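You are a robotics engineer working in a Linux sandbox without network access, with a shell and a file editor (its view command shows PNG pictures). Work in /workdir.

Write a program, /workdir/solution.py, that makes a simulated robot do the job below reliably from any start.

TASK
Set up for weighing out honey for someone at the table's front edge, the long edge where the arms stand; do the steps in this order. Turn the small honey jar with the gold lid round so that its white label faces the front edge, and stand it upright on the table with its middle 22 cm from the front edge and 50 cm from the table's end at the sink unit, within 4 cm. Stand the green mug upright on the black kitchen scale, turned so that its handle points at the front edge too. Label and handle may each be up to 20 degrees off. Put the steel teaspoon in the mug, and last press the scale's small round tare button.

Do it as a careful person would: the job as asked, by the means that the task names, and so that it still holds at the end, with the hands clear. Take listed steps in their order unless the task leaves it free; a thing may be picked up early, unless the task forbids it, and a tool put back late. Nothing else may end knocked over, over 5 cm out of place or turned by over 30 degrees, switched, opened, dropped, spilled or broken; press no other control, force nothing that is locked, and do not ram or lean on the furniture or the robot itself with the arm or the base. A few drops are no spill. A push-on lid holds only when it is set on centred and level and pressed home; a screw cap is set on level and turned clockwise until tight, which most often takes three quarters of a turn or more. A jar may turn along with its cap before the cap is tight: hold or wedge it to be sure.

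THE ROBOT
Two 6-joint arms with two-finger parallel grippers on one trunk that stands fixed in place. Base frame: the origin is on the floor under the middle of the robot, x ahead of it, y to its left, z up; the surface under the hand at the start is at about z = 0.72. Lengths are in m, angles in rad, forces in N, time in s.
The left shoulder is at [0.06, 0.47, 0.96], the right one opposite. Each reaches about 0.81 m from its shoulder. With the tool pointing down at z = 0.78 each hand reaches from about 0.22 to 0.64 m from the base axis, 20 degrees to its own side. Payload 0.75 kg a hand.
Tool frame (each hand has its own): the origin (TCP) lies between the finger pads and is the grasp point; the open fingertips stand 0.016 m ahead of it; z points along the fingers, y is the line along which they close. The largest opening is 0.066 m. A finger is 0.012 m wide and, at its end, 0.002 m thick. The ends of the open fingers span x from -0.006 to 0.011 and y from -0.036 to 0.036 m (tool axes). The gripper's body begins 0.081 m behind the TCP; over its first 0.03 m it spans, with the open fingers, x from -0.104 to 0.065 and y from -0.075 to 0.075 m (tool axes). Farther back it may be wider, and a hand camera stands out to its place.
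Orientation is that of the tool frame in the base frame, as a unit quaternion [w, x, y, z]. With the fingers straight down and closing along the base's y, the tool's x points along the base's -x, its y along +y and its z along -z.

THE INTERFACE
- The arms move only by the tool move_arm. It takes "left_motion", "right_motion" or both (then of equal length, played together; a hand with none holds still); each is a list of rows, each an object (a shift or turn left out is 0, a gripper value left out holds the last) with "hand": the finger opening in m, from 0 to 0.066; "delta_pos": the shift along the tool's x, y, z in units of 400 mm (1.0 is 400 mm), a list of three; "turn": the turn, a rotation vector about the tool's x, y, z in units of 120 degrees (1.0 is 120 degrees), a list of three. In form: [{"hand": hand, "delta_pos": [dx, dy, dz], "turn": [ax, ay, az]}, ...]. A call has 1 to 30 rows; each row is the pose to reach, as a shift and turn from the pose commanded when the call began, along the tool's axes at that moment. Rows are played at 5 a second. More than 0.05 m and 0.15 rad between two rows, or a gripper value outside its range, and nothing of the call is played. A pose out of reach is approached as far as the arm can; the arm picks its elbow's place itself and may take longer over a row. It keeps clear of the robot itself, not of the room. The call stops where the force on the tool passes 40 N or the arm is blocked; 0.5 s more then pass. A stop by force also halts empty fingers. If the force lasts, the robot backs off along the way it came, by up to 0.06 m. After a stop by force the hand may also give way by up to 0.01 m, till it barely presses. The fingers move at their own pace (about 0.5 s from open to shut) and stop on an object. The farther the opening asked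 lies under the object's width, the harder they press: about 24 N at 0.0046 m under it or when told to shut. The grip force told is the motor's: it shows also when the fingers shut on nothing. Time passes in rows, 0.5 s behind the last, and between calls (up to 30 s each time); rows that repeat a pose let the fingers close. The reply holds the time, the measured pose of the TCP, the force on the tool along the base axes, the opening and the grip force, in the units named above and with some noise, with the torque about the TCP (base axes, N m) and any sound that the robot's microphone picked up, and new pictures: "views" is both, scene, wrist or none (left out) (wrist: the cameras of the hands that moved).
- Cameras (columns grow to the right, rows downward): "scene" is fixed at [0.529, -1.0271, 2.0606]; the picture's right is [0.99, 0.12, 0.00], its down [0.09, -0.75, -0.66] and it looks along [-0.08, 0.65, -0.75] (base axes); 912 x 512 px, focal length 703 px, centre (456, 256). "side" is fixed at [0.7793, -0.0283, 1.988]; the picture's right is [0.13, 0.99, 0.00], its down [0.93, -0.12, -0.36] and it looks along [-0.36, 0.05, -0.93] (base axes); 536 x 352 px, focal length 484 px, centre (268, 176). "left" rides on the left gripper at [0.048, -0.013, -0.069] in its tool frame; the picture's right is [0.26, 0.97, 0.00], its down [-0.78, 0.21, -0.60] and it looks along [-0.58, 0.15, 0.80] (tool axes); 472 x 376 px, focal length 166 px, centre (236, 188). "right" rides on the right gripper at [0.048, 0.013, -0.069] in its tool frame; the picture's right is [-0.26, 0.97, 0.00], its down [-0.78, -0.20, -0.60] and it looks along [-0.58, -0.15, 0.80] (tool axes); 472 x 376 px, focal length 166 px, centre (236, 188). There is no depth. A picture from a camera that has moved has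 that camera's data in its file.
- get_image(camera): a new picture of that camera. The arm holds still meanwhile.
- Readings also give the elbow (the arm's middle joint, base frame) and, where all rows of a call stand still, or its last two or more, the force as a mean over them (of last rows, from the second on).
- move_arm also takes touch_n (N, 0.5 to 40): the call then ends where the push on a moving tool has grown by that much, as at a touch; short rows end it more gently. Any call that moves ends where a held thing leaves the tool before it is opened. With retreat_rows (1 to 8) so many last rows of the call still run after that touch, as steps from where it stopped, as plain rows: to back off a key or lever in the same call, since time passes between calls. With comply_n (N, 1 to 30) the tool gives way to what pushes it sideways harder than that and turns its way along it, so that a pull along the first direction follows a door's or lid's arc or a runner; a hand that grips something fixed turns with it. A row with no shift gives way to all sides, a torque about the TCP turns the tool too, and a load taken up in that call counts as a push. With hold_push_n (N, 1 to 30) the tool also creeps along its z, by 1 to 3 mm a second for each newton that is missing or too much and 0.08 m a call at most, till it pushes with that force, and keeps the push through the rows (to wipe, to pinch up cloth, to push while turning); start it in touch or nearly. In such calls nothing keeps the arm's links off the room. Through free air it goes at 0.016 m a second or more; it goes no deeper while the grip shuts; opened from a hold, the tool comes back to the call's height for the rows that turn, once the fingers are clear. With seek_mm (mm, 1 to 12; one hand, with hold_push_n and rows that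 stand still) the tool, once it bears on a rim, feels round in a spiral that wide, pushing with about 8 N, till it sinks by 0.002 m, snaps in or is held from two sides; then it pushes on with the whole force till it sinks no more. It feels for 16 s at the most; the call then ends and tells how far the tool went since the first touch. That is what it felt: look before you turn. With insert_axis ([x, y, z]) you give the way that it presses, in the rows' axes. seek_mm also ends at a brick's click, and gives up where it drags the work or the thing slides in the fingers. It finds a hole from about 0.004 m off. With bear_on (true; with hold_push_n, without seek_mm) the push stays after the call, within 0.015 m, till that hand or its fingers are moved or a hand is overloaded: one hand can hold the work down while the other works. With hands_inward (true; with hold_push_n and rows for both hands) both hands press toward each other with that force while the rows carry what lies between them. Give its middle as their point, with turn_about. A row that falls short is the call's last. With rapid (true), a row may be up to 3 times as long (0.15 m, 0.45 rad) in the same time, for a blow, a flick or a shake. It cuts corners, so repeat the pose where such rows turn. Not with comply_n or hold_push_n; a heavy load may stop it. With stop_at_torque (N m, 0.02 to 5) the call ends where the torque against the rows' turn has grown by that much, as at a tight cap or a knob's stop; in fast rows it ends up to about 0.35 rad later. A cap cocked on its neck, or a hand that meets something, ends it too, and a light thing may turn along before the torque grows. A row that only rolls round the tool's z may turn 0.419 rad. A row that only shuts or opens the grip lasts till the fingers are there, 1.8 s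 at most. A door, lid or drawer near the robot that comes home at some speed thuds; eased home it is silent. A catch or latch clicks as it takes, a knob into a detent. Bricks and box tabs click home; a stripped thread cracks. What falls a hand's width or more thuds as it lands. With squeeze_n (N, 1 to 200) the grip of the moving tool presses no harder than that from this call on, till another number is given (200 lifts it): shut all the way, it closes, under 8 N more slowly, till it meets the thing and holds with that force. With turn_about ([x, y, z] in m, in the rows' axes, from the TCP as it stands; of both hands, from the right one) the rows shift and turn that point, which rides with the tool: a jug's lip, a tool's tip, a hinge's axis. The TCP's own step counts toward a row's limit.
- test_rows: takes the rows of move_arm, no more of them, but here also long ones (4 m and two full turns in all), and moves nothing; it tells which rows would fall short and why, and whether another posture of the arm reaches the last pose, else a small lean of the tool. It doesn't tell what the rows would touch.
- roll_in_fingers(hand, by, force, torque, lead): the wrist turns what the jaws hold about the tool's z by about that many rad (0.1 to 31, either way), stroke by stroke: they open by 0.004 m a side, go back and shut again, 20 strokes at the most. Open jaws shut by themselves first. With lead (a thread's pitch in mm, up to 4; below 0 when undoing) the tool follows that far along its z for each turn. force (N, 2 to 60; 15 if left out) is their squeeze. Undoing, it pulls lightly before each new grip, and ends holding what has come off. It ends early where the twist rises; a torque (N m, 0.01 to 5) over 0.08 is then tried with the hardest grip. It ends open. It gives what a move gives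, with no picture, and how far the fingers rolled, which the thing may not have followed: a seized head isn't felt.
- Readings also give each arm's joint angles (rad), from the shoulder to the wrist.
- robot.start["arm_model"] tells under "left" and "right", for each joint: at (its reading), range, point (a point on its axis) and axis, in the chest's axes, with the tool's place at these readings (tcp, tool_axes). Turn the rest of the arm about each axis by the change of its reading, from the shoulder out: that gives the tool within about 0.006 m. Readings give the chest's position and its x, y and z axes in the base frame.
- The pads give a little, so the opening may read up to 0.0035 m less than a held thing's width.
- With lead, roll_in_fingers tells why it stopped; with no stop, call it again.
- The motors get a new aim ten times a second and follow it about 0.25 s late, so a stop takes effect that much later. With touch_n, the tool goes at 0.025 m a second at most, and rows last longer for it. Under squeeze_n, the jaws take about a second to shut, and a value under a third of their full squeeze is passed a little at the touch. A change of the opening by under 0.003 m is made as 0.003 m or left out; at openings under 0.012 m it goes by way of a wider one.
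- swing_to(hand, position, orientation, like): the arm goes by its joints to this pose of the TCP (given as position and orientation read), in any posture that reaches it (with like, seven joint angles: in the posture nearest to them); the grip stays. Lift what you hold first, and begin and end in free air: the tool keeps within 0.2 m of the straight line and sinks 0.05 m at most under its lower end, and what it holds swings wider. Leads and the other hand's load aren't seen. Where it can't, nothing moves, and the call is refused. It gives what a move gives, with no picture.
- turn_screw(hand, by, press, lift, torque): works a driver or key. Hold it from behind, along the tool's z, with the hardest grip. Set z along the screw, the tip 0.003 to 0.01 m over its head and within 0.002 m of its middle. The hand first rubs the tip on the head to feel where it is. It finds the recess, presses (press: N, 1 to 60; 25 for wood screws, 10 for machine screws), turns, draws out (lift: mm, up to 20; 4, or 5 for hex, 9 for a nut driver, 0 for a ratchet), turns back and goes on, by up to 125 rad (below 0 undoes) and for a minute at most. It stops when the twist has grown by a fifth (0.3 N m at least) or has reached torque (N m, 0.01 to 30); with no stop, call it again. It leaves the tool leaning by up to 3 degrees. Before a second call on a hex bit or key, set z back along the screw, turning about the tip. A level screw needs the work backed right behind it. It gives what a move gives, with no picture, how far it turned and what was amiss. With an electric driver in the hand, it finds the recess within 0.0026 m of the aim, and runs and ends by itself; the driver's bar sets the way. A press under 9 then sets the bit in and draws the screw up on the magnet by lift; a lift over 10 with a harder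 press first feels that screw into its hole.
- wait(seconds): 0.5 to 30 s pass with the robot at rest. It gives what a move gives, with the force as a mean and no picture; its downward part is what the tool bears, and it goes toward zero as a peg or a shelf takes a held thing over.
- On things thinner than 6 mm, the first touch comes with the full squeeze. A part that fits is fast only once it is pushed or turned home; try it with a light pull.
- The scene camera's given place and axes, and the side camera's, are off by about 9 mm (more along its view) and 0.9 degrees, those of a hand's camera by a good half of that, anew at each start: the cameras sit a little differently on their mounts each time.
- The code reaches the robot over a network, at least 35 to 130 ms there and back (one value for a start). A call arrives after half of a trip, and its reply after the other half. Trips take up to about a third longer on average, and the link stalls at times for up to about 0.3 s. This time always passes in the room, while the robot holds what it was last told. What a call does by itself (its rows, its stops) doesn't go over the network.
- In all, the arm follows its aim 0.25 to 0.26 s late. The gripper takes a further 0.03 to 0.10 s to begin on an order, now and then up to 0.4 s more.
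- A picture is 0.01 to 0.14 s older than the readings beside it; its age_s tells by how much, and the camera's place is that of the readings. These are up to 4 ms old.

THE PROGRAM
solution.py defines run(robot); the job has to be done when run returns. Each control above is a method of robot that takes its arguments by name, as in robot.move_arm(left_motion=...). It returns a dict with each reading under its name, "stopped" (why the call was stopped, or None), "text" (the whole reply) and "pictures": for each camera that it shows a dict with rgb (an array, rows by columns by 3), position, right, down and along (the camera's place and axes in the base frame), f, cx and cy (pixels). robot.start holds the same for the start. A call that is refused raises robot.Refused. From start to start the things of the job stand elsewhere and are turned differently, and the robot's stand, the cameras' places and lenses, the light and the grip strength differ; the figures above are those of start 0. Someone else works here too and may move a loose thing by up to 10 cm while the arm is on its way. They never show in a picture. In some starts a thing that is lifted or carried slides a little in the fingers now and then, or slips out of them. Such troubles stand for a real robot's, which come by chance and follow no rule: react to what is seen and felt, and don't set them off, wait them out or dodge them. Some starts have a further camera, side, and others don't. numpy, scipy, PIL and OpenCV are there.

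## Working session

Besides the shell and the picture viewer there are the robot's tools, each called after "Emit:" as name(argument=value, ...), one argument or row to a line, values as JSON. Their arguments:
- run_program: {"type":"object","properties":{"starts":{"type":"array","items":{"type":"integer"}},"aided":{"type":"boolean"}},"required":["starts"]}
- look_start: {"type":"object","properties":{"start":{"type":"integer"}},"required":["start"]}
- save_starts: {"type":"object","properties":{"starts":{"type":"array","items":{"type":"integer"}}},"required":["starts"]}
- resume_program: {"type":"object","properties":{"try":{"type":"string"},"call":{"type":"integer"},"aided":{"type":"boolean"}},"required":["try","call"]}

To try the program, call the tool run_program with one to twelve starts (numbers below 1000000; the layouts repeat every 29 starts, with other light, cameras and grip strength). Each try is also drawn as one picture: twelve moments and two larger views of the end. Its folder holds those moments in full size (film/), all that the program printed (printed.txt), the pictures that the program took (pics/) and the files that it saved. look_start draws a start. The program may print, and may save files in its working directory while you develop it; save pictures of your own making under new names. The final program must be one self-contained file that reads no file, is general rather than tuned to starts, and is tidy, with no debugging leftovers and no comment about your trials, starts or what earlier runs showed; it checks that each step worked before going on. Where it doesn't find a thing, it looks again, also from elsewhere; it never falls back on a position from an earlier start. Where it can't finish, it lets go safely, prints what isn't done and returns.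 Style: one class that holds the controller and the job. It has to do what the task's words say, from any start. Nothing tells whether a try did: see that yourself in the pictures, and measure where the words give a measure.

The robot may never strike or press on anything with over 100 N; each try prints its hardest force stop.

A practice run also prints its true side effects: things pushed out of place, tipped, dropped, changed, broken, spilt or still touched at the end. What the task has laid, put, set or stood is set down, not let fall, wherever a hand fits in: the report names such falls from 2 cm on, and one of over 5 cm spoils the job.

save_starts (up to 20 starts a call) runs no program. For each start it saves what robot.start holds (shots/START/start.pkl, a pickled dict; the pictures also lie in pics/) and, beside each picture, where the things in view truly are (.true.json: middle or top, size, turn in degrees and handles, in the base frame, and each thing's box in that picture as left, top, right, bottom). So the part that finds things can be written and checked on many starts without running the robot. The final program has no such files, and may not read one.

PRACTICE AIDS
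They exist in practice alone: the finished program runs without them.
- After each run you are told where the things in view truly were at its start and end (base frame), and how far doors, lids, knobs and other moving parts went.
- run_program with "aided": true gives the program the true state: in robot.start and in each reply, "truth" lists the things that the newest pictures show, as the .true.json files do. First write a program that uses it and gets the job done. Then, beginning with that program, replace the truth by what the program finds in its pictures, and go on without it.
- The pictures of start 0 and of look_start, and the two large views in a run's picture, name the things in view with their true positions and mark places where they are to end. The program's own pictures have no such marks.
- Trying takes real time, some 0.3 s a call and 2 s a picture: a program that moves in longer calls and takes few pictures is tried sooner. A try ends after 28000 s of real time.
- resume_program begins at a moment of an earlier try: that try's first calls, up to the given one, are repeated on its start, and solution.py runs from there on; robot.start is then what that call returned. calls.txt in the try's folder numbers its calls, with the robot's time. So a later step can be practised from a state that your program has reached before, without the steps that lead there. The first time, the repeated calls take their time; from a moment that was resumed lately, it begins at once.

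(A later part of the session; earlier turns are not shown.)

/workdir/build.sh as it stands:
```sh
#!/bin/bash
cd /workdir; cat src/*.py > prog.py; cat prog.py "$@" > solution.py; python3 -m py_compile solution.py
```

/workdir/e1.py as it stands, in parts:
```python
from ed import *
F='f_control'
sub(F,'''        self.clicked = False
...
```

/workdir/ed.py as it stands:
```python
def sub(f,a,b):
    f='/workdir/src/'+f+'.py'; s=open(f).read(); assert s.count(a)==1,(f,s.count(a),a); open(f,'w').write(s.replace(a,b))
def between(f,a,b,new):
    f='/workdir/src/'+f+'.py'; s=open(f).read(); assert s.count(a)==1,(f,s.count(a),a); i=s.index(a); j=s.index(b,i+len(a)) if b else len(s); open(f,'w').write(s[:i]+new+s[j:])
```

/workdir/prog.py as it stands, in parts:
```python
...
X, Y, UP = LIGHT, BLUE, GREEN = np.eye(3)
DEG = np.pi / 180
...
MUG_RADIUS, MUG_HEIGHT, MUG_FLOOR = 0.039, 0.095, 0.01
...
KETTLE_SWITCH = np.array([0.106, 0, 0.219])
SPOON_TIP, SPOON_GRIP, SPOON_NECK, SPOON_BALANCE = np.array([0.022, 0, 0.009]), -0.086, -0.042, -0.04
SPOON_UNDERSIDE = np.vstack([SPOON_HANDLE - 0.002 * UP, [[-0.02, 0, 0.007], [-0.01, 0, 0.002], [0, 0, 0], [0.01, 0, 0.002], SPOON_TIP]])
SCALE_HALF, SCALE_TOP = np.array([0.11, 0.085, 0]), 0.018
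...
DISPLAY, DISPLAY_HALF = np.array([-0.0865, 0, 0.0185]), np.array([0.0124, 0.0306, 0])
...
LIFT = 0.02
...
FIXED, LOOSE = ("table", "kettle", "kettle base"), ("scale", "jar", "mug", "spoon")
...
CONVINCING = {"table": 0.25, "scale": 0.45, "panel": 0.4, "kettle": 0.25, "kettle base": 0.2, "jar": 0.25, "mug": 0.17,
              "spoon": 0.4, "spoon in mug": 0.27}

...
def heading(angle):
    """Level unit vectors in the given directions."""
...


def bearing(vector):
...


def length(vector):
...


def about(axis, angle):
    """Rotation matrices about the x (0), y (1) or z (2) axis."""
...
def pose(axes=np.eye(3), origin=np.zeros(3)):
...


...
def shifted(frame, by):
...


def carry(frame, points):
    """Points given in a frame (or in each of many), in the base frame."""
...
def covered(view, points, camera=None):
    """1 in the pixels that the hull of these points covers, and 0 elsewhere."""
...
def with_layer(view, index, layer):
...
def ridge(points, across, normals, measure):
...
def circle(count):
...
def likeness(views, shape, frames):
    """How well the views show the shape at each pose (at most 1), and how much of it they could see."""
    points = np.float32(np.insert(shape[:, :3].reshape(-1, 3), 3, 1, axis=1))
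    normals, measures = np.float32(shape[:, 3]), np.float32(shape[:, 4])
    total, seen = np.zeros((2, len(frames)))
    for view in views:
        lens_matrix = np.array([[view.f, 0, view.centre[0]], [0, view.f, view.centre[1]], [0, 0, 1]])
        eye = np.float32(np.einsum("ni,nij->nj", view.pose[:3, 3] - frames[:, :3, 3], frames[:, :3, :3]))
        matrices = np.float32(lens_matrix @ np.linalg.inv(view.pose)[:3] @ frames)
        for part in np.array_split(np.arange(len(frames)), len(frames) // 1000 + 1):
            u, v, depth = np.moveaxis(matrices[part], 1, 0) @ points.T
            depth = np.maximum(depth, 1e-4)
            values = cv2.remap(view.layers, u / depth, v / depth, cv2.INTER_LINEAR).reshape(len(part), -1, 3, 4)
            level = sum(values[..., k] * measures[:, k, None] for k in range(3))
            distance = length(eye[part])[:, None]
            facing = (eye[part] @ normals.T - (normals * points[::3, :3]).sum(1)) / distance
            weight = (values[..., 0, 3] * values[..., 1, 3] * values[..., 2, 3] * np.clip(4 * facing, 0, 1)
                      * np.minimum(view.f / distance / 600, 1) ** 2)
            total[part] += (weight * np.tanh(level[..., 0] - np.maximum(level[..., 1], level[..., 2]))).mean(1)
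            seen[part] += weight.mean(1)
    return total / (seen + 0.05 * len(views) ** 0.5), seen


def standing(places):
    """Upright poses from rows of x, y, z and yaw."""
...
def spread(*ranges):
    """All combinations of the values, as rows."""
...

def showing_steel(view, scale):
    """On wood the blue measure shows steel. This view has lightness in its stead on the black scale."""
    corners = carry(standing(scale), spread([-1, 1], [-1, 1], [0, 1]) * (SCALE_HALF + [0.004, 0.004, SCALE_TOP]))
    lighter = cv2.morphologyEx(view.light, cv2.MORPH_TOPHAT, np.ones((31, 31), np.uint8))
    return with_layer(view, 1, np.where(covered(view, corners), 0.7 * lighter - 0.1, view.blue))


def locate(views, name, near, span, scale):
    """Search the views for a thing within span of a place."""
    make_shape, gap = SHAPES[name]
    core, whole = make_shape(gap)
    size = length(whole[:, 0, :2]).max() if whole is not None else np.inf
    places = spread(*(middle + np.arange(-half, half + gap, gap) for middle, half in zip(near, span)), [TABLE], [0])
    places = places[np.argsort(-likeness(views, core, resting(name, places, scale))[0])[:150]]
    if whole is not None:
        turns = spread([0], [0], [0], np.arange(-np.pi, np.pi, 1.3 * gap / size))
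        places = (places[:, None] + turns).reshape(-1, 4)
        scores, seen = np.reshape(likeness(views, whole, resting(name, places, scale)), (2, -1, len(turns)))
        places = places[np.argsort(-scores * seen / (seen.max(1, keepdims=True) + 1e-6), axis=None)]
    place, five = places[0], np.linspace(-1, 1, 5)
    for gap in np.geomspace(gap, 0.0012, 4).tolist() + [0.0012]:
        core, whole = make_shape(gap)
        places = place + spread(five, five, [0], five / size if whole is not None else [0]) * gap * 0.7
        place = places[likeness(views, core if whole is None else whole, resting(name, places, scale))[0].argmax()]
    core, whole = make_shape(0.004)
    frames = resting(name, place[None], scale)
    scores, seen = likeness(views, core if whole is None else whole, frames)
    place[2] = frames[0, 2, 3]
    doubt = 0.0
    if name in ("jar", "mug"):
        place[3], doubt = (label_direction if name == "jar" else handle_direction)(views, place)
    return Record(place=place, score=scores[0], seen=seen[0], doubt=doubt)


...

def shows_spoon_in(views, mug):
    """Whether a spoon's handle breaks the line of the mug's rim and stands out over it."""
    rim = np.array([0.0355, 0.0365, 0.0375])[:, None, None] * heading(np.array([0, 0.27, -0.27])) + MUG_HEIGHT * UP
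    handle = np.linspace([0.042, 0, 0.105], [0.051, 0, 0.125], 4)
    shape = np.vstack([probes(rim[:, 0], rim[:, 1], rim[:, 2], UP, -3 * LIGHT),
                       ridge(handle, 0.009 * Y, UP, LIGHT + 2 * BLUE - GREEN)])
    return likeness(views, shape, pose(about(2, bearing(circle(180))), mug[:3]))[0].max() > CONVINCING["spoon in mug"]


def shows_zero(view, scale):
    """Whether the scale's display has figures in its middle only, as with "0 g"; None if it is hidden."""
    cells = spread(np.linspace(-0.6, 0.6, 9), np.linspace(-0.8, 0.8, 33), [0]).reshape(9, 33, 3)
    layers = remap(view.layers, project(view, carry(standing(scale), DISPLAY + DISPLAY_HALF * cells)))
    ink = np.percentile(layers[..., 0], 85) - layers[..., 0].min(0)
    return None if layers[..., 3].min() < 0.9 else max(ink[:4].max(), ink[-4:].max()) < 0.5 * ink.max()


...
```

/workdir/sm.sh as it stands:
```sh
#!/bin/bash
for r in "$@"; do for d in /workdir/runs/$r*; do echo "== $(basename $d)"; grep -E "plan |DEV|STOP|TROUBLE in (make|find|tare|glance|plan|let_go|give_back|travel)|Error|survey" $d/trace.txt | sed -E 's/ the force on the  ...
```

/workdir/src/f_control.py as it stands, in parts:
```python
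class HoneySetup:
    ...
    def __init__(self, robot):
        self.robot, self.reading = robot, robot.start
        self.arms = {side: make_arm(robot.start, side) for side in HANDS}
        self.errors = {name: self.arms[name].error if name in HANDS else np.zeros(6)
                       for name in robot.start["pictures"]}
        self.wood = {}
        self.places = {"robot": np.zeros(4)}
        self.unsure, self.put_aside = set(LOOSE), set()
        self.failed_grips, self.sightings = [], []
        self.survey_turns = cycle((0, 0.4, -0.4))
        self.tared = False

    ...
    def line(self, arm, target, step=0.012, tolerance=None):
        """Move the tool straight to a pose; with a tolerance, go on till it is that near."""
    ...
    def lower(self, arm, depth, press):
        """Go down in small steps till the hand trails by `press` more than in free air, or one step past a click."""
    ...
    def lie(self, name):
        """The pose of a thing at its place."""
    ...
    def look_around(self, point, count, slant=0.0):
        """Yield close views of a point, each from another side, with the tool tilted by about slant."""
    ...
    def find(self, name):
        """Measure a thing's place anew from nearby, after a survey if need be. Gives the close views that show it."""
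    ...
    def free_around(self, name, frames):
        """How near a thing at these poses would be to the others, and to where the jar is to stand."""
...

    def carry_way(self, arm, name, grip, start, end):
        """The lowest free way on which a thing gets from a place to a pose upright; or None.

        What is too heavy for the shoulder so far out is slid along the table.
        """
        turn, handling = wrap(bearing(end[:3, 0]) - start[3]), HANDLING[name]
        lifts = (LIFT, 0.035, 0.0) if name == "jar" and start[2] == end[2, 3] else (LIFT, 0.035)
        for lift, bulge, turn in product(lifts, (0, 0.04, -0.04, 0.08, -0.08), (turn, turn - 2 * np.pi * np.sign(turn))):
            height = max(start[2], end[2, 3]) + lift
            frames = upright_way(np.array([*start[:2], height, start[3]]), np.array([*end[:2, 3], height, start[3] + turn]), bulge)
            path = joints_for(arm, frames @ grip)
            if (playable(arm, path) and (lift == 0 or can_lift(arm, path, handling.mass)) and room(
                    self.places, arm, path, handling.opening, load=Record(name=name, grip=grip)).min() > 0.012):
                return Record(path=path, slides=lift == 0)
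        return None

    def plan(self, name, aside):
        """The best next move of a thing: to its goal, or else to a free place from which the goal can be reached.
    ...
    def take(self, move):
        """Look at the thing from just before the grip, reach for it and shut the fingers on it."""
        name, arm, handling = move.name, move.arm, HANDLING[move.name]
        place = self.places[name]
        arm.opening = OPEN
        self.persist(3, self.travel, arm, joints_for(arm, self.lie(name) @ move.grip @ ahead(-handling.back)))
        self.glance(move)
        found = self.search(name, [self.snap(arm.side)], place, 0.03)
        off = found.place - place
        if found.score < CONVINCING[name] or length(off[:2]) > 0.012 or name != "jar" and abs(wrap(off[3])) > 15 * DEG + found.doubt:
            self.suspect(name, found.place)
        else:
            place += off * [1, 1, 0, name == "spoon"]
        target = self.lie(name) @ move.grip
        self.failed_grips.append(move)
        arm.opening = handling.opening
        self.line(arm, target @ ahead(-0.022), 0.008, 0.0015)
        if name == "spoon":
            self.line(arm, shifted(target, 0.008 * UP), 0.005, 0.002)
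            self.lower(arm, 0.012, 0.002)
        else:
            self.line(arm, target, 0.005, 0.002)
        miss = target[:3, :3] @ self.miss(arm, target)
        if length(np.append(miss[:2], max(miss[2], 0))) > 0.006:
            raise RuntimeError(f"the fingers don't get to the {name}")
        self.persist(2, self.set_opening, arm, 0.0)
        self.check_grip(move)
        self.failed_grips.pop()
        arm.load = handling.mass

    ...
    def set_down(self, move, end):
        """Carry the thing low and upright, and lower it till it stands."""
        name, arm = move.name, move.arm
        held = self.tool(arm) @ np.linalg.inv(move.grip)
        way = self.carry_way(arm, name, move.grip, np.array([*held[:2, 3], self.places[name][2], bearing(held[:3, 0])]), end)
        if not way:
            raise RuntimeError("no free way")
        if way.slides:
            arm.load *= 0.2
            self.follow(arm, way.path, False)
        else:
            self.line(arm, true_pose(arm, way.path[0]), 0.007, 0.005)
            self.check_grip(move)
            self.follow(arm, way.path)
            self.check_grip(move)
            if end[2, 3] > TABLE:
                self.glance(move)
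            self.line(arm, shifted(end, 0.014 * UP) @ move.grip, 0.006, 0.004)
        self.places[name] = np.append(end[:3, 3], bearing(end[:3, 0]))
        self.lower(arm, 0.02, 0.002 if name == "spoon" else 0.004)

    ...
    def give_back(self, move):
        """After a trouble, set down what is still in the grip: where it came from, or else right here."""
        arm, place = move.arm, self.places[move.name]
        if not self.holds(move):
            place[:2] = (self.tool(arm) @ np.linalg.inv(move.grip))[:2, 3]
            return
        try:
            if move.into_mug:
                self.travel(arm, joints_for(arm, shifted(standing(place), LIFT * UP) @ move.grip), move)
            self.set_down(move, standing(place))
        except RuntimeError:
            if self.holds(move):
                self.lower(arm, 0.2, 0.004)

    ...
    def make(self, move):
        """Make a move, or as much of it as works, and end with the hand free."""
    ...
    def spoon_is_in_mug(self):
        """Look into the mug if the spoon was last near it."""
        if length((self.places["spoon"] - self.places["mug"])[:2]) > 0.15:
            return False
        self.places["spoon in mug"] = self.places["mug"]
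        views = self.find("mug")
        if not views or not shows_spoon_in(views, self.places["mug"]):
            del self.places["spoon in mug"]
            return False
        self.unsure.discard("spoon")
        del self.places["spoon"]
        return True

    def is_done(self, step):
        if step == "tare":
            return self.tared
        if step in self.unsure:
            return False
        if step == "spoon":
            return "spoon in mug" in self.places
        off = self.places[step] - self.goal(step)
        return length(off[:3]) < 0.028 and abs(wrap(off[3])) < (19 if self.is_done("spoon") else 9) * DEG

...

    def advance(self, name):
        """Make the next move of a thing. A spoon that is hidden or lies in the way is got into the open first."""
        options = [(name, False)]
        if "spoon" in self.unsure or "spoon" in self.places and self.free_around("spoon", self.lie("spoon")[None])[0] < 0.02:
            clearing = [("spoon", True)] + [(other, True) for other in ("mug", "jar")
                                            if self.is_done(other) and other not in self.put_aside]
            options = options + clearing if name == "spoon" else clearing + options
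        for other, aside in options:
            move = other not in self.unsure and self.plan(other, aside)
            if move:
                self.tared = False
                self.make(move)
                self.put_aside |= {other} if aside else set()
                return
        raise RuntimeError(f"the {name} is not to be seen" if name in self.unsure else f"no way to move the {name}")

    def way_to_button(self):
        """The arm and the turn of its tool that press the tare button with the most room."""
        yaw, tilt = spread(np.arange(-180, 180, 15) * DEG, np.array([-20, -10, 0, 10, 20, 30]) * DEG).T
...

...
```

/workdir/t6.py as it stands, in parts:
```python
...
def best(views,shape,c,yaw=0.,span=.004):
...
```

```bash
cd /workdir && python3 - <<'E'
from ed import *
between('d_find','def shows_spoon_in(views, mug):','def shows_zero','''def shows_spoon_in(views, mug, scale):
    """Whether a spoon lies light on the mug's dark floor and stands out over its rim."""
    yaw, forth, aside = spread(bearing(circle(120)), [-0.02, -0.008, 0.004], [-0.012, 0, 0.012]).T
    tips = forth[:, None] * heading(yaw) + aside[:, None] * heading(yaw + np.pi / 2) + MUG_FLOOR * UP
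    along = 0.0335 * heading(yaw) + MUG_HEIGHT * UP - tips
    frames = pose(about(2, bearing(along)) @ about(1, -np.arcsin(along[:, 2] / length(along))), mug[:3] + tips)
    neck = ridge(np.linspace(0.02 * X, 0.05 * X, 6), np.linspace(0.016 * Y, 0.007 * Y, 6), X + UP / 2, 3 * LIGHT)
    handle = ridge(np.linspace(0.104 * X, 0.128 * X, 6), 0.009 * Y, X + UP / 2, 3 * (BLUE - GREEN))
    views = [showing_steel(view, scale) for view in views]
    return (likeness(views, neck, frames)[0] + likeness(views, handle, frames)[0]).max() / 2 > CONVINCING["spoon in mug"]


''')
sub('a_head','"spoon in mug": 0.27}','"spoon in mug": 0.37}')
between('d_find','def showing_steel(view, scale):','def locate(','''def showing_steel(view, scale):
    """On wood the blue measure shows steel. This view has lightness in its stead on the black scale, but for its display."""
    corners = spread([-1, 1], [-1, 1], [0, 1])
    body = covered(view, carry(standing(scale), corners * (SCALE_HALF + [0.004, 0.004, SCALE_TOP])))
    display = covered(view, carry(standing(scale), DISPLAY + corners * (DISPLAY_HALF + 0.003 * (X + Y))))
    lighter = cv2.morphologyEx(view.layers[..., 0], cv2.MORPH_TOPHAT, np.ones((31, 31), np.uint8))
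    return with_layer(view, 1, np.where(body, 0.7 * lighter * (1 - display) - 0.1, view.layers[..., 1]))


''')
sub('a_head','-0.086, -0.042, -0.04\n','-0.086, -0.042, -0.048\n')
between('f_control','''        views = self.find("mug")
        if not views''','''            del self.places["spoon in mug"]''','''        views, mug, scale = self.find("mug"), self.places["mug"], self.places["scale"]
        if not any(each and shows_spoon_in(each, mug, scale) for each in (views, self.look_around(mug[:3] + 0.06 * UP, 3, 10 * DEG))):
''')
sub('f_control','''            self.lower(arm, 0.012, 0.002)
        else:
            self.line(arm, target, 0.005, 0.002)
        miss = target[:3, :3] @ self.miss(arm, target)
        if length(np.append(miss[:2], max(miss[2], 0))) > 0.006:
''','''            self.lower(arm, 0.02, 0.002)
        else:
            self.line(arm, target, 0.005, 0.002)
        if length(target[:2 if name == "spoon" else 3, :3] @ self.miss(arm, target)) > 0.006:
''')
sub('f_control','''    def carry_way(self, arm, name, grip, start, end):''','''    def carry_way(self, arm, name, grip, start, end, least_room=0.012):''')
sub('f_control','''        lifts = (LIFT, 0.035, 0.0) if name == "jar" and start[2] == end[2, 3] else (LIFT, 0.035)
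''','''        lifts = (LIFT, 0.035, 0.0 if name == "jar" and start[2] == end[2, 3] else 0.05)
''')
sub('f_control','''load=Record(name=name, grip=grip)).min() > 0.012):''','''load=Record(name=name, grip=grip)).min() > least_room):''')
sub('f_control','''        way = self.carry_way(arm, name, move.grip, np.array([*held[:2, 3], self.places[name][2], bearing(held[:3, 0])]), end)
''','''        start = np.array([*held[:2, 3], self.places[name][2], bearing(held[:3, 0])])
        way = self.carry_way(arm, name, move.grip, start, end) or self.carry_way(arm, name, move.grip, start, end, 0.004)
''')
sub('f_control','''shifted(standing(place), LIFT * UP) @ move.grip), move)
            self.set_down(move, standing(place))''','''shifted(standing(place), 0.035 * UP) @ move.grip), move)
            self.set_down(move, self.lie(move.name))''')
between('f_control','''        for other, aside in options:
            move = other''','    def way_to_button','''        moves = []
        for other, aside in options:
            if other not in self.unsure and not any(move.merit > 0.4 for move in moves):
                moves += filter(None, [self.plan(other, aside)])
        if not moves:
            raise RuntimeError(f"the {name} is not to be seen" if name in self.unsure else f"no way to move the {name}")
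        move = max(moves, key=lambda each: each.merit)
        self.tared = False
        self.make(move)
        self.moved.append(move.name)

''')
sub('f_control','''                                            if self.is_done(other) and other not in self.put_aside]''','''                                            if self.is_done(other) and self.moved.count(other) < 5]''')
sub('f_control','''        self.unsure, self.put_aside = set(LOOSE), set()
        self.failed_grips, self.sightings = [], []
''','''        self.unsure = set(LOOSE)
        self.moved, self.failed_grips, self.sightings = [], [], []
''')
E
grep -n -A12 "def spoon_is_in_mug" src/f_control.py
```

```text
523:    def spoon_is_in_mug(self):
524-        """Look into the mug if the spoon was last near it."""
525-        if length((self.places["spoon"] - self.places["mug"])[:2]) > 0.15:
526-            return False
527-        self.places["spoon in mug"] = self.places["mug"]
528-        views, mug, scale = self.find("mug"), self.places["mug"], self.places["scale"]
529-        if not any(each and shows_spoon_in(each, mug, scale) for each in (views, self.look_around(mug[:3] + 0.06 * UP, 3, 10 * DEG))):
530-            del self.places["spoon in mug"]
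531-            return False
532-        self.unsure.discard("spoon")
533-        del self.places["spoon"]
534-        return True
535-
```

```bash
cd /workdir && python3 - <<'E'
from ed import *
between('f_control','    def spoon_is_in_mug(self):','    def is_done','''    def spoon_is_in_mug(self):
        """Look into the mug if the spoon was last near it; from more sides before saying no."""
        if not self.near_spoon("mug"):
            return False
        self.places["spoon in mug"] = self.places["mug"]
        views, mug, scale = self.find("mug"), self.places["mug"], self.places["scale"]
        if shows_spoon_in(views, mug, scale) or shows_spoon_in(self.look_around(mug[:3] + 0.06 * UP, 3, 10 * DEG), mug, scale):
            self.unsure.discard("spoon")
            del self.places["spoon"]
            return True
        del self.places["spoon in mug"]
        return False

    def near_spoon(self, name):
        return length((self.places[name] - self.places["spoon"])[:2]) < 0.2

''')
sub('d_find','0.05 * len(views) ** 0.5','0.05 * max(len(views), 1) ** 0.5')
between('f_control','    def advance(self, name):','    def way_to_button','''    def options(self, name):
        """Which things may be moved next for a step, and whether aside, in the order of choice.

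        A spoon that is hidden, hemmed in or in the way is got into the open; mug and jar make room for that.
        """
        if "spoon" not in self.places:
            return [(name, False)]
        clearing = [("spoon", True)] + [(other, True) for other in ("mug", "jar")
                                        if self.is_done(other) and self.near_spoon(other) and self.moved.count(other) < 5]
        if name == "spoon":
            return [(name, False)] + clearing
        in_the_way = self.free_around("spoon", self.lie("spoon")[None])[0] < 0.02
        return (clearing if in_the_way or self.making_room else []) + [(name, False)]

    def advance(self, name):
        """Make the next move for a step: the first good one, or else the best."""
        moves = []
        for other, aside in self.options(name):
            if other not in self.unsure and not any(move.merit > 0.4 for move in moves):
                moves += filter(None, [self.plan(other, aside)])
        if not moves:
            raise RuntimeError(f"the {name} is not to be seen" if name in self.unsure else f"no way to move the {name}")
        move = max(moves, key=lambda each: each.merit)
        self.tared = False
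        self.make(move)
        self.moved.append(move.name)
        self.making_room = move.name not in (name, "spoon")

''')
sub('f_control','''        self.tared = False

    def persist''','''        self.making_room = self.tared = False

    def persist''')
s=open('t9.py').read()
E
./build.sh devdrop.py; (python3 t35.py 1 24 > /tmp/a1 &  python3 t35.py 2 24 > /tmp/a2; wait); cat /tmp/a1 /tmp/a2 | grep -E "FAIL|LOOP|mug|^[0-9]+ [0-9]+$" | sed -E 's/\[[^]]*\] \|/ |/g; s/ t-?[0-9]+ / /g' | cut -c1-220
```

```text
3 [ -3. -53.  18. -35.] pitch 0  | mug r m1.84 | spoon r m1.83 | mug r m2.00 | spoon r m1.31 | spoon r m1.79 in, tilt 54 16s
22 [-119.   85.    8.  -15.] pitch 3  | mug r m1.83 | jar l m2.41 | jar l m2.00 | jar l m2.41 | jar l m2.00 | jar l m2.41 | jar l m2.00 | mug r m2.00 | mug r m1.83 | mug r m2.00 | mug r m1.83 | mug r m2.00[0. 0.] LOOP 16
7 [ 104.   -1.   18. -102.] pitch 9  | mug r m1.83 | spoon r m1.58 | mug r m2.00 | spoon r m1.32 | spoon r m1.70 in, tilt 67 16s
11 [113. 121.   0. 112.] pitch 0  | mug r m1.83 | spoon l m0.85 | mug r m2.00 | spoon l m1.75 in, tilt 54 14s
25 [ 92. 166.   0.  35.] pitch 0  | mug r m1.83 | jar l m2.35 | spoon l m1.52 | jar l m2.00 | mug r m2.00 | spoon l m1.79 in, tilt 54 23s
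22 [127. 141.   0.   0.] pitch 0  | mug r m1.83 | jar l m2.35 | spoon l m1.59 | jar l m2.00 | mug r m2.00 | spoon l m1.79 in, tilt 54 21s
23 24
24 [ -46.  185.    0. -147.] pitch 0  | mug r m1.83 | jar l m2.26 | spoon l m1.58 | jar l m2.00 | mug r m2.00 | spoon l m1.24 in, tilt 72 20s
14 [129.  65.   0.  70.] pitch -11  | mug r m1.84 | spoon r m1.57 | mug r m2.00 | spoon l m1.69 in, tilt 67 13s
13 [ 15. 108.   1. 130.] pitch -10  | mug l m2.04 | spoon r m1.33 | mug l m1.88 | spoon r m1.64 in, tilt 67 14s
14 [ 67.  60.  18. 143.] pitch 9  | mug r m1.84 | spoon r m1.05 | mug r m2.00 | spoon r m1.33 | spoon r m1.79 in, tilt 54 16s
22 [  84.   43.   18. -109.] pitch 9  | mug r m1.83 | spoon l m1.35 | mug r m2.00 | spoon l m1.75 in, tilt 54 14s
18 [132. 163.   0.  27.] pitch 0  | mug r m1.83 | jar l m2.39 | spoon l m1.70 | jar l m2.00 | mug r m2.00 | spoon l m1.79 in, tilt 54 23s
14 [ 43.  77.  18. 167.] pitch 6  | mug r m1.84 | spoon r m1.05 | mug r m2.00 | spoon r m1.22 | spoon r m1.79 in, tilt 54 16s
12 [ -28.   83.   18. -177.] pitch 9  | mug r m1.83 | spoon r m1.18 | mug r m2.00 | spoon r m1.31 | spoon r m1.67 in, tilt 67 19s
13 [-113.  -27.   15.   23.] pitch 7  | mug l m2.04 | mug l m1.88 | mug l m2.04 | mug l m1.88 | mug l m2.04 | mug l m1.88[0. 0.] FAIL no way to move the spoon 86s
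23 24
```

Emit:
run_program(
  starts=[12,0,4,11,14,9],
  aided=true,
)

```text
start 12: the program ran to its end; ended at 1110 s after 589 calls; force stops 0; side effects: none; picture: runs/018_start12/film.png
truly, at the start (base frame, m): honey jar middle [0.525, 0.105, 0.768], turned 145.0 degrees; pale worktable top top [0.578, 0.36, 0.72], turned -90.0 degrees; mug middle [0.453, -0.229, 0.767], turned -123.0 degrees; kitchen scale pan top [0.418, -0.05, 0.738], turned -90.0 degrees; teaspoon middle [0.345, 0.286, 0.727], turned 87.0 degrees; kitchen scale tare button middle [0.314, -0.105, 0.739], slid to -0.0 (shut 0.0, open 0.002); lid middle [0.525, 0.105, 0.812], turned 145.0 degrees; kitchen scale middle [0.4, -0.05, 0.729], turned -90.0 degrees
truly, at the end (base frame, m): honey jar middle [0.429, 0.129, 0.768], turned -93.0 degrees; pale worktable top top [0.578, 0.36, 0.72], turned -90.0 degrees; mug middle [0.401, -0.053, 0.785], turned 178.0 degrees; kitchen scale pan top [0.418, -0.05, 0.738], turned -90.0 degrees; teaspoon middle [0.42, -0.075, 0.809], turned 102.0 degrees; kitchen scale tare button middle [0.314, -0.105, 0.739], slid to -0.0 (shut 0.0, open 0.002); kettle switch middle [0.522, 0.498, 0.937], turned to 0.0 degrees (shut 0.0, open 14.0); sponge middle [0.45, -0.72, 0.926]; kettle lid middle [0.609, 0.559, 0.926], turned to -0.0 degrees (shut 0.0, open 78.0); electric kettle middle [0.58, 0.539, 0.829], turned -145.0 degrees
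truly, parts that move: kitchen scale tare button slides from 0 (shut) to 2 (open) mm: -0 at the start, -0 to 2 on the way, -0 at the end; kettle switch turns from 0 (shut) to 14 (open) degrees: 0 at the start, 0 to 0 on the way, 0 at the end; kettle lid turns from 0 (shut) to 78 (open) degrees: -0 at the start, -0 to -0 on the way, -0 at the end; top left sink unit drawer slides from 0 (shut) to 475 (open) mm: 0 at the start, 0 to 0 on the way, 0 at the end
Trying again: dev drop
Trying again: dev drop
Trying again: the spoon is not in the grip
Trying again: the spoon is not in the grip

start 0: the program ran to its end; ended at 1103 s after 617 calls; force stops 0; side effects: teaspoon was dropped, not set down; picture: runs/018_start0/film.png
truly, at the start (base frame, m): honey jar middle [0.585, 0.06, 0.768], turned -52.0 degrees; pale worktable top top [0.578, 0.36, 0.72], turned -90.0 degrees; mug middle [0.489, -0.249, 0.767], turned -18.0 degrees; kitchen scale pan top [0.418, -0.05, 0.738], turned -90.0 degrees; teaspoon middle [0.367, 0.281, 0.727], turned 44.0 degrees; kitchen scale tare button middle [0.314, -0.105, 0.739], slid to -0.0 (shut 0.0, open 0.002); kitchen scale middle [0.4, -0.05, 0.729], turned -90.0 degrees; lid middle [0.585, 0.06, 0.812], turned -52.0 degrees; tear strip middle [0.671, -0.151, 0.725], turned -90.0 degrees; kettle switch middle [0.522, 0.498, 0.937], turned to 0.0 degrees (shut 0.0, open 14.0)
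truly, at the end (base frame, m): honey jar middle [0.427, 0.131, 0.768], turned -89.0 degrees; pale worktable top top [0.578, 0.36, 0.72], turned -90.0 degrees; mug middle [0.4, -0.052, 0.785], turned -177.0 degrees; kitchen scale pan top [0.418, -0.05, 0.738], turned -90.0 degrees; teaspoon middle [0.395, -0.04, 0.811], turned -22.0 degrees; kitchen scale tare button middle [0.314, -0.105, 0.739], slid to -0.0 (shut 0.0, open 0.002); kettle switch middle [0.522, 0.498, 0.937], turned to 0.0 degrees (shut 0.0, open 14.0); sponge middle [0.45, -0.72, 0.926]; kettle lid middle [0.609, 0.559, 0.926], turned to -0.0 degrees (shut 0.0, open 78.0); electric kettle middle [0.58, 0.539, 0.829], turned -145.0 degrees; lid middle [0.427, 0.131, 0.812], turned -89.0 degrees
truly, parts that move: kitchen scale tare button slides from 0 (shut) to 2 (open) mm: -0 at the start, -0 to 2 on the way, -0 at the end; kettle switch turns from 0 (shut) to 14 (open) degrees: 0 at the start, 0 to 0 on the way, 0 at the end; kettle lid turns from 0 (shut) to 78 (open) degrees: -0 at the start, -0 to -0 on the way, -0 at the end; top left sink unit drawer slides from 0 (shut) to 475 (open) mm: 0 at the start, 0 to 0 on the way, 0 at the end
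Trying again: dev drop
Trying again: dev drop
Trying again: the spoon is not where it was

start 4: the program ran to its end; ended at 1510 s after 753 calls; force stops 0; side effects: teaspoon was dropped, not set down; picture: runs/018_start4/film.png
truly, at the start (base frame, m): honey jar middle [0.531, 0.15, 0.768], turned 11.0 degrees; pale worktable top top [0.578, 0.36, 0.72], turned -90.0 degrees; mug middle [0.474, -0.272, 0.767], turned -104.0 degrees; kitchen scale pan top [0.418, -0.05, 0.738], turned -90.0 degrees; teaspoon middle [0.374, 0.257, 0.727], turned -83.0 degrees; kitchen scale tare button middle [0.314, -0.105, 0.739], slid to -0.0 (shut 0.0, open 0.002); kettle switch middle [0.522, 0.498, 0.937], turned to 0.0 degrees (shut 0.0, open 14.0); kettle lid middle [0.609, 0.559, 0.926], turned to -0.0 degrees (shut 0.0, open 78.0); electric kettle middle [0.58, 0.539, 0.829], turned -145.0 degrees; kitchen scale middle [0.4, -0.05, 0.729], turned -90.0 degrees
truly, at the end (base frame, m): honey jar middle [0.427, 0.128, 0.768], turned -90.0 degrees; pale worktable top top [0.578, 0.36, 0.72], turned -90.0 degrees; mug middle [0.398, -0.05, 0.785], turned -180.0 degrees; kitchen scale pan top [0.418, -0.05, 0.738], turned -90.0 degrees; teaspoon middle [0.432, -0.063, 0.808], turned 154.0 degrees; kitchen scale tare button middle [0.314, -0.105, 0.739], slid to -0.0 (shut 0.0, open 0.002); kettle switch middle [0.522, 0.498, 0.937], turned to 0.0 degrees (shut 0.0, open 14.0); sponge middle [0.45, -0.72, 0.926]; kettle lid middle [0.609, 0.559, 0.926], turned to -0.0 degrees (shut 0.0, open 78.0)
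truly, parts that move: kitchen scale tare button slides from 0 (shut) to 2 (open) mm: -0 at the start, -0 to 2 on the way, -0 at the end; kettle switch turns from 0 (shut) to 14 (open) degrees: 0 at the start, 0 to 0 on the way, 0 at the end; kettle lid turns from 0 (shut) to 78 (open) degrees: -0 at the start, -0 to -0 on the way, -0 at the end; top left sink unit drawer slides from 0 (shut) to 475 (open) mm: 0 at the start, 0 to 0 on the way, 0 at the end; second left sink unit drawer slides from 0 (shut) to 475 (open) mm: 0 at the start, 0 to 0 on the way, 0 at the end
Trying again: the mug is not where it was
Trying again: dev drop
Trying again: the spoon is not where it was
Trying again: dev drop
Trying again: the spoon is not where it was
Trying again: the spoon is not in the grip
Trying again: the spoon is not in the grip
Trying again: the spoon is not in the grip

start 11: the program ran to its end; ended at 901 s after 424 calls; force stops 0; side effects: none; picture: runs/018_start11/film.png
truly, at the start (base frame, m): honey jar middle [0.578, 0.068, 0.768], turned -83.0 degrees; pale worktable top top [0.578, 0.36, 0.72], turned -90.0 degrees; mug middle [0.485, -0.316, 0.767], turned -107.0 degrees; kitchen scale pan top [0.418, -0.05, 0.738], turned -90.0 degrees; teaspoon middle [0.372, 0.358, 0.727], turned 108.0 degrees; kitchen scale tare button middle [0.314, -0.105, 0.739], slid to -0.0 (shut 0.0, open 0.002); kitchen scale middle [0.4, -0.05, 0.729], turned -90.0 degrees; kettle lid middle [0.609, 0.559, 0.926], turned to -0.0 degrees (shut 0.0, open 78.0); kettle switch middle [0.522, 0.498, 0.937], turned to 0.0 degrees (shut 0.0, open 14.0); electric kettle middle [0.58, 0.539, 0.829], turned -145.0 degrees; lid middle [0.578, 0.068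, 0.812], turned -83.0 degrees; cup middle [0.701, 0.839, 0.755], turned 115.0 degrees; saucer middle [0.707, 0.827, 0.729], turned -90.0 degrees; drink sachet middle [0.697, 0.954, 0.725], turned -87.0 degrees; tear strip middle [0.671, -0.15, 0.725], turned -90.0 degrees
truly, at the end (base frame, m): honey jar middle [0.424, 0.134, 0.768], turned -88.0 degrees; pale worktable top top [0.578, 0.36, 0.72], turned -90.0 degrees; mug middle [0.405, -0.052, 0.785], turned -179.0 degrees; kitchen scale pan top [0.418, -0.05, 0.738], turned -90.0 degrees; teaspoon middle [0.364, 0.071, 0.73], turned 138.0 degrees; kettle switch middle [0.522, 0.498, 0.937], turned to 0.0 degrees (shut 0.0, open 14.0); sponge middle [0.45, -0.72, 0.926]; kettle lid middle [0.609, 0.559, 0.926], turned to -0.0 degrees (shut 0.0, open 78.0); electric kettle middle [0.58, 0.539, 0.829], turned -145.0 degrees; lid middle [0.424, 0.134, 0.812], turned -88.0 degrees
truly, parts that move: kitchen scale tare button slides from 0 (shut) to 2 (open) mm: -0 at the start, -0 to -0 on the way, -0 at the end; kettle lid turns from 0 (shut) to 78 (open) degrees: -0 at the start, -0 to -0 on the way, -0 at the end; kettle switch turns from 0 (shut) to 14 (open) degrees: 0 at the start, 0 to 0 on the way, 0 at the end; top left sink unit drawer slides from 0 (shut) to 475 (open) mm: 0 at the start, 0 to 0 on the way, 0 at the end; second left sink unit drawer slides from 0 (shut) to 475 (open) mm: 0 at the start, 0 to 0 on the way, 0 at the end
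Trying again: dev drop
Trying again: the spoon is not in the grip
Trying again: the spoon is not in the grip
Trying again: the spoon is not in the grip
Giving up: the spoon is not in the grip. Not done: put the spoon in the mug; press the tare button.

start 14: the program ran to its end; ended at 872 s after 466 calls; force stops 0; side effects: none; picture: runs/018_start14/film.png
truly, at the start (base frame, m): honey jar middle [0.575, 0.044, 0.768], turned -85.0 degrees; pale worktable top top [0.628, 0.31, 0.72], turned -90.0 degrees; mug middle [0.523, -0.3, 0.767], turned -86.0 degrees; kitchen scale pan top [0.468, -0.1, 0.738], turned -90.0 degrees; teaspoon middle [0.429, 0.191, 0.727], turned 10.0 degrees; kitchen scale tare button middle [0.364, -0.155, 0.739], slid to -0.0 (shut 0.0, open 0.002); lid middle [0.575, 0.044, 0.812], turned -85.0 degrees; kitchen scale middle [0.45, -0.1, 0.729], turned -90.0 degrees; kettle switch middle [0.572, 0.448, 0.937], turned to 0.0 degrees (shut 0.0, open 14.0)
truly, at the end (base frame, m): honey jar middle [0.476, 0.076, 0.768], turned -89.0 degrees; pale worktable top top [0.628, 0.31, 0.72], turned -90.0 degrees; mug middle [0.453, -0.102, 0.785], turned 180.0 degrees; teaspoon middle [0.465, -0.082, 0.809], turned -67.0 degrees; kitchen scale tare button middle [0.364, -0.155, 0.739], slid to -0.0 (shut 0.0, open 0.002); kettle switch middle [0.572, 0.448, 0.937], turned to 0.0 degrees (shut 0.0, open 14.0); sponge middle [0.5, -0.77, 0.926]; kettle lid middle [0.659, 0.509, 0.926], turned to -0.0 degrees (shut 0.0, open 78.0)
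truly, parts that move: kitchen scale tare button slides from 0 (shut) to 2 (open) mm: -0 at the start, -0 to 2 on the way, -0 at the end; kettle switch turns from 0 (shut) to 14 (open) degrees: 0 at the start, 0 to 0 on the way, 0 at the end; kettle lid turns from 0 (shut) to 78 (open) degrees: -0 at the start, -0 to -0 on the way, -0 at the end; top left sink unit drawer slides from 0 (shut) to 475 (open) mm: 0 at the start, 0 to 0 on the way, 0 at the end
Trying again: dev drop
Trying again: dev drop
Trying again: stopped in row 16 (right hand): the held thing left the tool; the commanded pose is now the measured one
Trying again: stopped in row 6 (right hand): the held thing left the tool; the commanded pose is now the measured one

start 9: the program ran to its end; ended at 497 s after 260 calls; force stops 0; side effects: teaspoon was dropped, not set down; picture: runs/018_start9/film.png
truly, at the start (base frame, m): honey jar middle [0.638, 0.11, 0.768], turned -19.0 degrees; pale worktable top top [0.628, 0.41, 0.72], turned -90.0 degrees; mug middle [0.501, -0.277, 0.767], turned 162.0 degrees; kitchen scale pan top [0.468, 0.0, 0.738], turned -90.0 degrees; teaspoon middle [0.461, 0.311, 0.727], turned -16.0 degrees; kitchen scale tare button middle [0.364, -0.055, 0.739], slid to -0.0 (shut 0.0, open 0.002); kettle switch middle [0.572, 0.548, 0.937], turned to 0.0 degrees (shut 0.0, open 14.0); kettle lid middle [0.659, 0.609, 0.926], turned to -0.0 degrees (shut 0.0, open 78.0); kitchen scale middle [0.45, 0.0, 0.729], turned -90.0 degrees; electric kettle middle [0.63, 0.589, 0.829], turned -145.0 degrees
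truly, at the end (base frame, m): honey jar middle [0.476, 0.188, 0.768], turned -89.0 degrees; pale worktable top top [0.628, 0.41, 0.72], turned -90.0 degrees; mug middle [0.453, -0.005, 0.785], turned -173.0 degrees; kitchen scale pan top [0.468, 0.0, 0.738], turned -90.0 degrees; teaspoon middle [0.445, 0.079, 0.737], turned 45.0 degrees; kitchen scale tare button middle [0.364, -0.055, 0.739], slid to -0.0 (shut 0.0, open 0.002); kettle switch middle [0.572, 0.548, 0.937], turned to 0.0 degrees (shut 0.0, open 14.0); sponge middle [0.5, -0.67, 0.926]; lid middle [0.476, 0.188, 0.812], turned -89.0 degrees
truly, parts that move: kitchen scale tare button slides from 0 (shut) to 2 (open) mm: -0 at the start, -0 to 2 on the way, -0 at the end; kettle switch turns from 0 (shut) to 14 (open) degrees: 0 at the start, 0 to 0 on the way, 0 at the end; kettle lid turns from 0 (shut) to 78 (open) degrees: -0 at the start, -0 to -0 on the way, -0 at the end; top left sink unit drawer slides from 0 (shut) to 475 (open) mm: 0 at the start, 0 to 0 on the way, 0 at the end; second left sink unit drawer slides from 0 (shut) to 475 (open) mm: 0 at the start, 0 to 0 on the way, 0 at the end
Trying again: the mug is not where it was
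Trying again: stopped in row 6 (right hand): the held thing left the tool; the commanded pose is now the measured one
Trying again: dev drop
```

```bash
cd /workdir && W=110 ./sm.sh 018_start9 018_start14; for r in 018_start11 018_start12 018_start4; do echo == $r; awk '/DEV DROP/{f=1} f' runs/$r/trace.txt | grep -E 'spot spoon|plan.*<|lower.*0.02 0.002|search spoon|set_opening.* 0.0 ' | sed -E 's/ end \[[^]]*\]//; s/F \[.*\]//; s/  +/ /g' | cut -c1-100 | grep -B4 -E "0.0 w 0.[0-9] " | head -16; done
```

```text
== 018_start9
0.0 survey call 0
112.3 plan jar False -> <jar left tilt 45 yaw 60 end [ 478.9 182.4 720. -179.5] merit 1.68>
179.8 plan mug False -> <mug right tilt -12 yaw -30 end [ 417.5 -208.2 720. 120. ] merit 1.19>
208.5 TROUBLE in make the mug is not where it was
216.9 plan mug False -> <mug right tilt 24 yaw -150 end [ 473.4 -0.1 738. -179.5] merit 1.34>
236.4 STOP stopped in row 6 (right hand): the held thing left the tool
241.9 TROUBLE in make stopped in row 6 (right hand): the held thing left the tool
273.5 plan mug False -> <mug right tilt 24 yaw -150 end [ 473.4 -0.1 738. -179.5] merit 1.34>
342.0 plan spoon False -> <spoon left tilt -15 yaw 180 end [478.8 -8. 768.5 105. ] merit 1.27>
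387.8 DEV DROP at [ 452.8 68.6 1071.2]
390.9 TROUBLE in travel dev drop
394.7 TROUBLE in make dev drop
== 018_start14
0.0 survey call 0
109.0 plan jar False -> <jar left tilt 45 yaw 165 end [476.6 76.4 720. 179.4] merit 1.70>
182.5 plan mug False -> <mug right tilt 0 yaw 180 end [ 468.7 -104.6 738. 179.4] merit 2.00>
256.9 plan spoon False -> <spoon left tilt -15 yaw 180 end [ 471.7 -110.2 768.5 105. ] merit 1.63>
306.8 DEV DROP at [424.6 8.9 972.4]
310.3 TROUBLE in travel dev drop
314.1 TROUBLE in make dev drop
395.3 plan spoon False -> <spoon left tilt 0 yaw 180 end [356.9 107.7 720. 60. ] merit 0.96>
468.2 plan spoon False -> <spoon left tilt -15 yaw 180 end [ 471.9 -110.8 768.5 105. ] merit 1.53>
495.9 DEV DROP at [350. -55.2 907.4]
499.0 TROUBLE in travel dev drop
502.8 TROUBLE in make dev drop
588.1 plan spoon False -> <spoon right tilt 0 yaw -0 end [ 470. -104.2 766.1 -90. ] merit 0.92>
611.6 STOP stopped in row 16 (right hand): the held thing left the tool
615.9 TROUBLE in travel stopped in row 16 (right hand): the held thing left the tool
619.7 TROUBLE in make stopped in row 16 (right hand): the held thing left the tool
678.7 plan spoon False -> <spoon right tilt -15 yaw 180 end [468.9 -99.8 768.5 -75. ] merit 1.41>
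709.4 STOP stopped in row 6 (right hand): the held thing left the tool
715.7 TROUBLE in make stopped in row 6 (right hand): the held thing left the tool
736.1 plan spoon False -> <spoon right tilt -15 yaw 180 end [468.9 -99.8 768.5 -75. ] merit 1.43>
== 018_start11
 388.3 spot spoon -> [330. 101. 720. 137.3] score 0.62 seen 2.00 doubt 0
 388.3 plan spoon False -> <spoon left tilt 14 yaw 175 merit 1.15>
 430.1 search spoon 0.03 -> [324.8 100. 720. 138.5] score 0.53 seen 1.00 doubt 0
 440.7 lower left 0.02 0.002 False tips [355.2 72. 726.7] calls 9
 443.4 set_opening left 0.0 w 0.0 f 25.0
--
 684.9 spot spoon -> [328.5 97.4 720. 140. ] score 0.68 seen 2.00 doubt 0
 684.9 plan spoon False -> <spoon left tilt 14 yaw 175 merit 1.01>
 724.8 search spoon 0.03 -> [324. 97.8 720. 140.6] score 0.63 seen 1.00 doubt 0
 736.7 lower left 0.02 0.002 False tips [354.5 72.3 726.8] calls 9
 739.4 set_opening left 0.0 w 0.0 f 25.5
 834.1 spot spoon -> [327.9 97.6 720. 139.5] score 0.67 seen 1.94 doubt 0
 834.1 plan spoon False -> <spoon left tilt 0 yaw 0 merit 0.92>
 870.4 search spoon 0.03 -> [327.6 98.3 720. 139.4] score 0.57 seen 1.00 doubt 0
 882.9 lower left 0.02 0.002 False tips [359.6 68.5 724.8] calls 10
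 885.6 set_opening left 0.0 w 0.0 f 24.7
== 018_start12
 975.9 plan spoon False -> <spoon left tilt -28 yaw 180 merit 1.49>
 986.8 search spoon 0.03 -> [294.5 311.5 720. 166.5] score 0.73 seen 0.79 doubt 0
 995.9 lower left 0.02 0.002 False tips [379.7 290.9 722.9] calls 7
 998.6 set_opening left 0.0 w 7.0 f 32.9
1081.3 set_opening right 0.0 w 0.0 f 26.0
== 018_start4
1046.1 spot spoon -> [ 454.1 -14. 738.5 -117.6] score 0.91 seen 1.83 doubt 0
1046.1 plan spoon True -> <spoon left tilt 14 yaw -175 merit 1.19>
1062.5 search spoon 0.03 -> [ 455.5 -11. 738.1 -117.9] score 0.51 seen 1.00 doubt 0
1070.6 lower left 0.02 0.002 False tips [477.4 24.9 741.7] calls 5
1073.5 set_opening left 0.0 w 0.0 f 23.5
--
1309.3 plan spoon False -> <spoon left tilt -28 yaw 180 merit 1.42>
1341.2 search spoon 0.03 -> [470. 280.2 720. -61.5] score 0.78 seen 0.79 doubt 0
1351.7 lower left 0.02 0.002 False tips [430.8 354.8 722.1] calls 7
1354.6 set_opening left 0.0 w 7.0 f 32.8
1477.3 set_opening right 0.0 w 0.0 f 25.3
```

```bash
cd /workdir && N=mug H=110 python3 pz.py 018_start9:find,-4,99 && cp v/a.png v/b.png && python3 pz.py 018_start11:take,1,3 018_start11:find,2,4 018_start12:take,-3,-1 018_start4:take,-4,-2 && python3 -c "
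import cv2,numpy as np
cv2.imwrite('v/a.png',np.vstack([cv2.imread('v/b.png'),cv2.imread('v/a.png')]))"
```

```text
018_start9 41 [0.455, -0.003, 0.785] -177.0 [ 473.396   -0.111  738.    -179.462]
018_start9 42 [0.455, -0.003, 0.785] -177.0 [ 473.396   -0.111  738.    -179.462]
018_start9 47 [0.453, -0.005, 0.785] -173.0 [ 477.369   -2.531  738.    -177.   ]
018_start9 48 [0.453, -0.005, 0.785] -173.0 [ 477.369   -2.531  738.    -177.   ]
018_start11 45 [0.362, 0.072, 0.73] 136.0 [330.016 101.028 720.    137.26 ]
018_start11 56 [0.362, 0.072, 0.73] 136.0 [326.543  99.953 720.    138.147]
018_start11 51 [0.362, 0.072, 0.73] 136.0 [324.822  99.962 720.    138.472]
018_start11 52 [0.362, 0.072, 0.73] 136.0 [324.822  99.962 720.    138.472]
018_start12 89 [0.374, 0.089, 0.727] 137.0 [334.581 118.996 720.    140.015]
018_start12 95 [0.35, 0.317, 0.727] 152.0 [304.719 338.896 720.    151.614]
018_start4 107 [0.479, 0.029, 0.739] -116.0 [ 454.052  -14.032  738.48  -117.64 ]
018_start4 113 [0.482, 0.028, 0.74] -112.0 [ 461.374  -17.274  738.48  -111.773]
```

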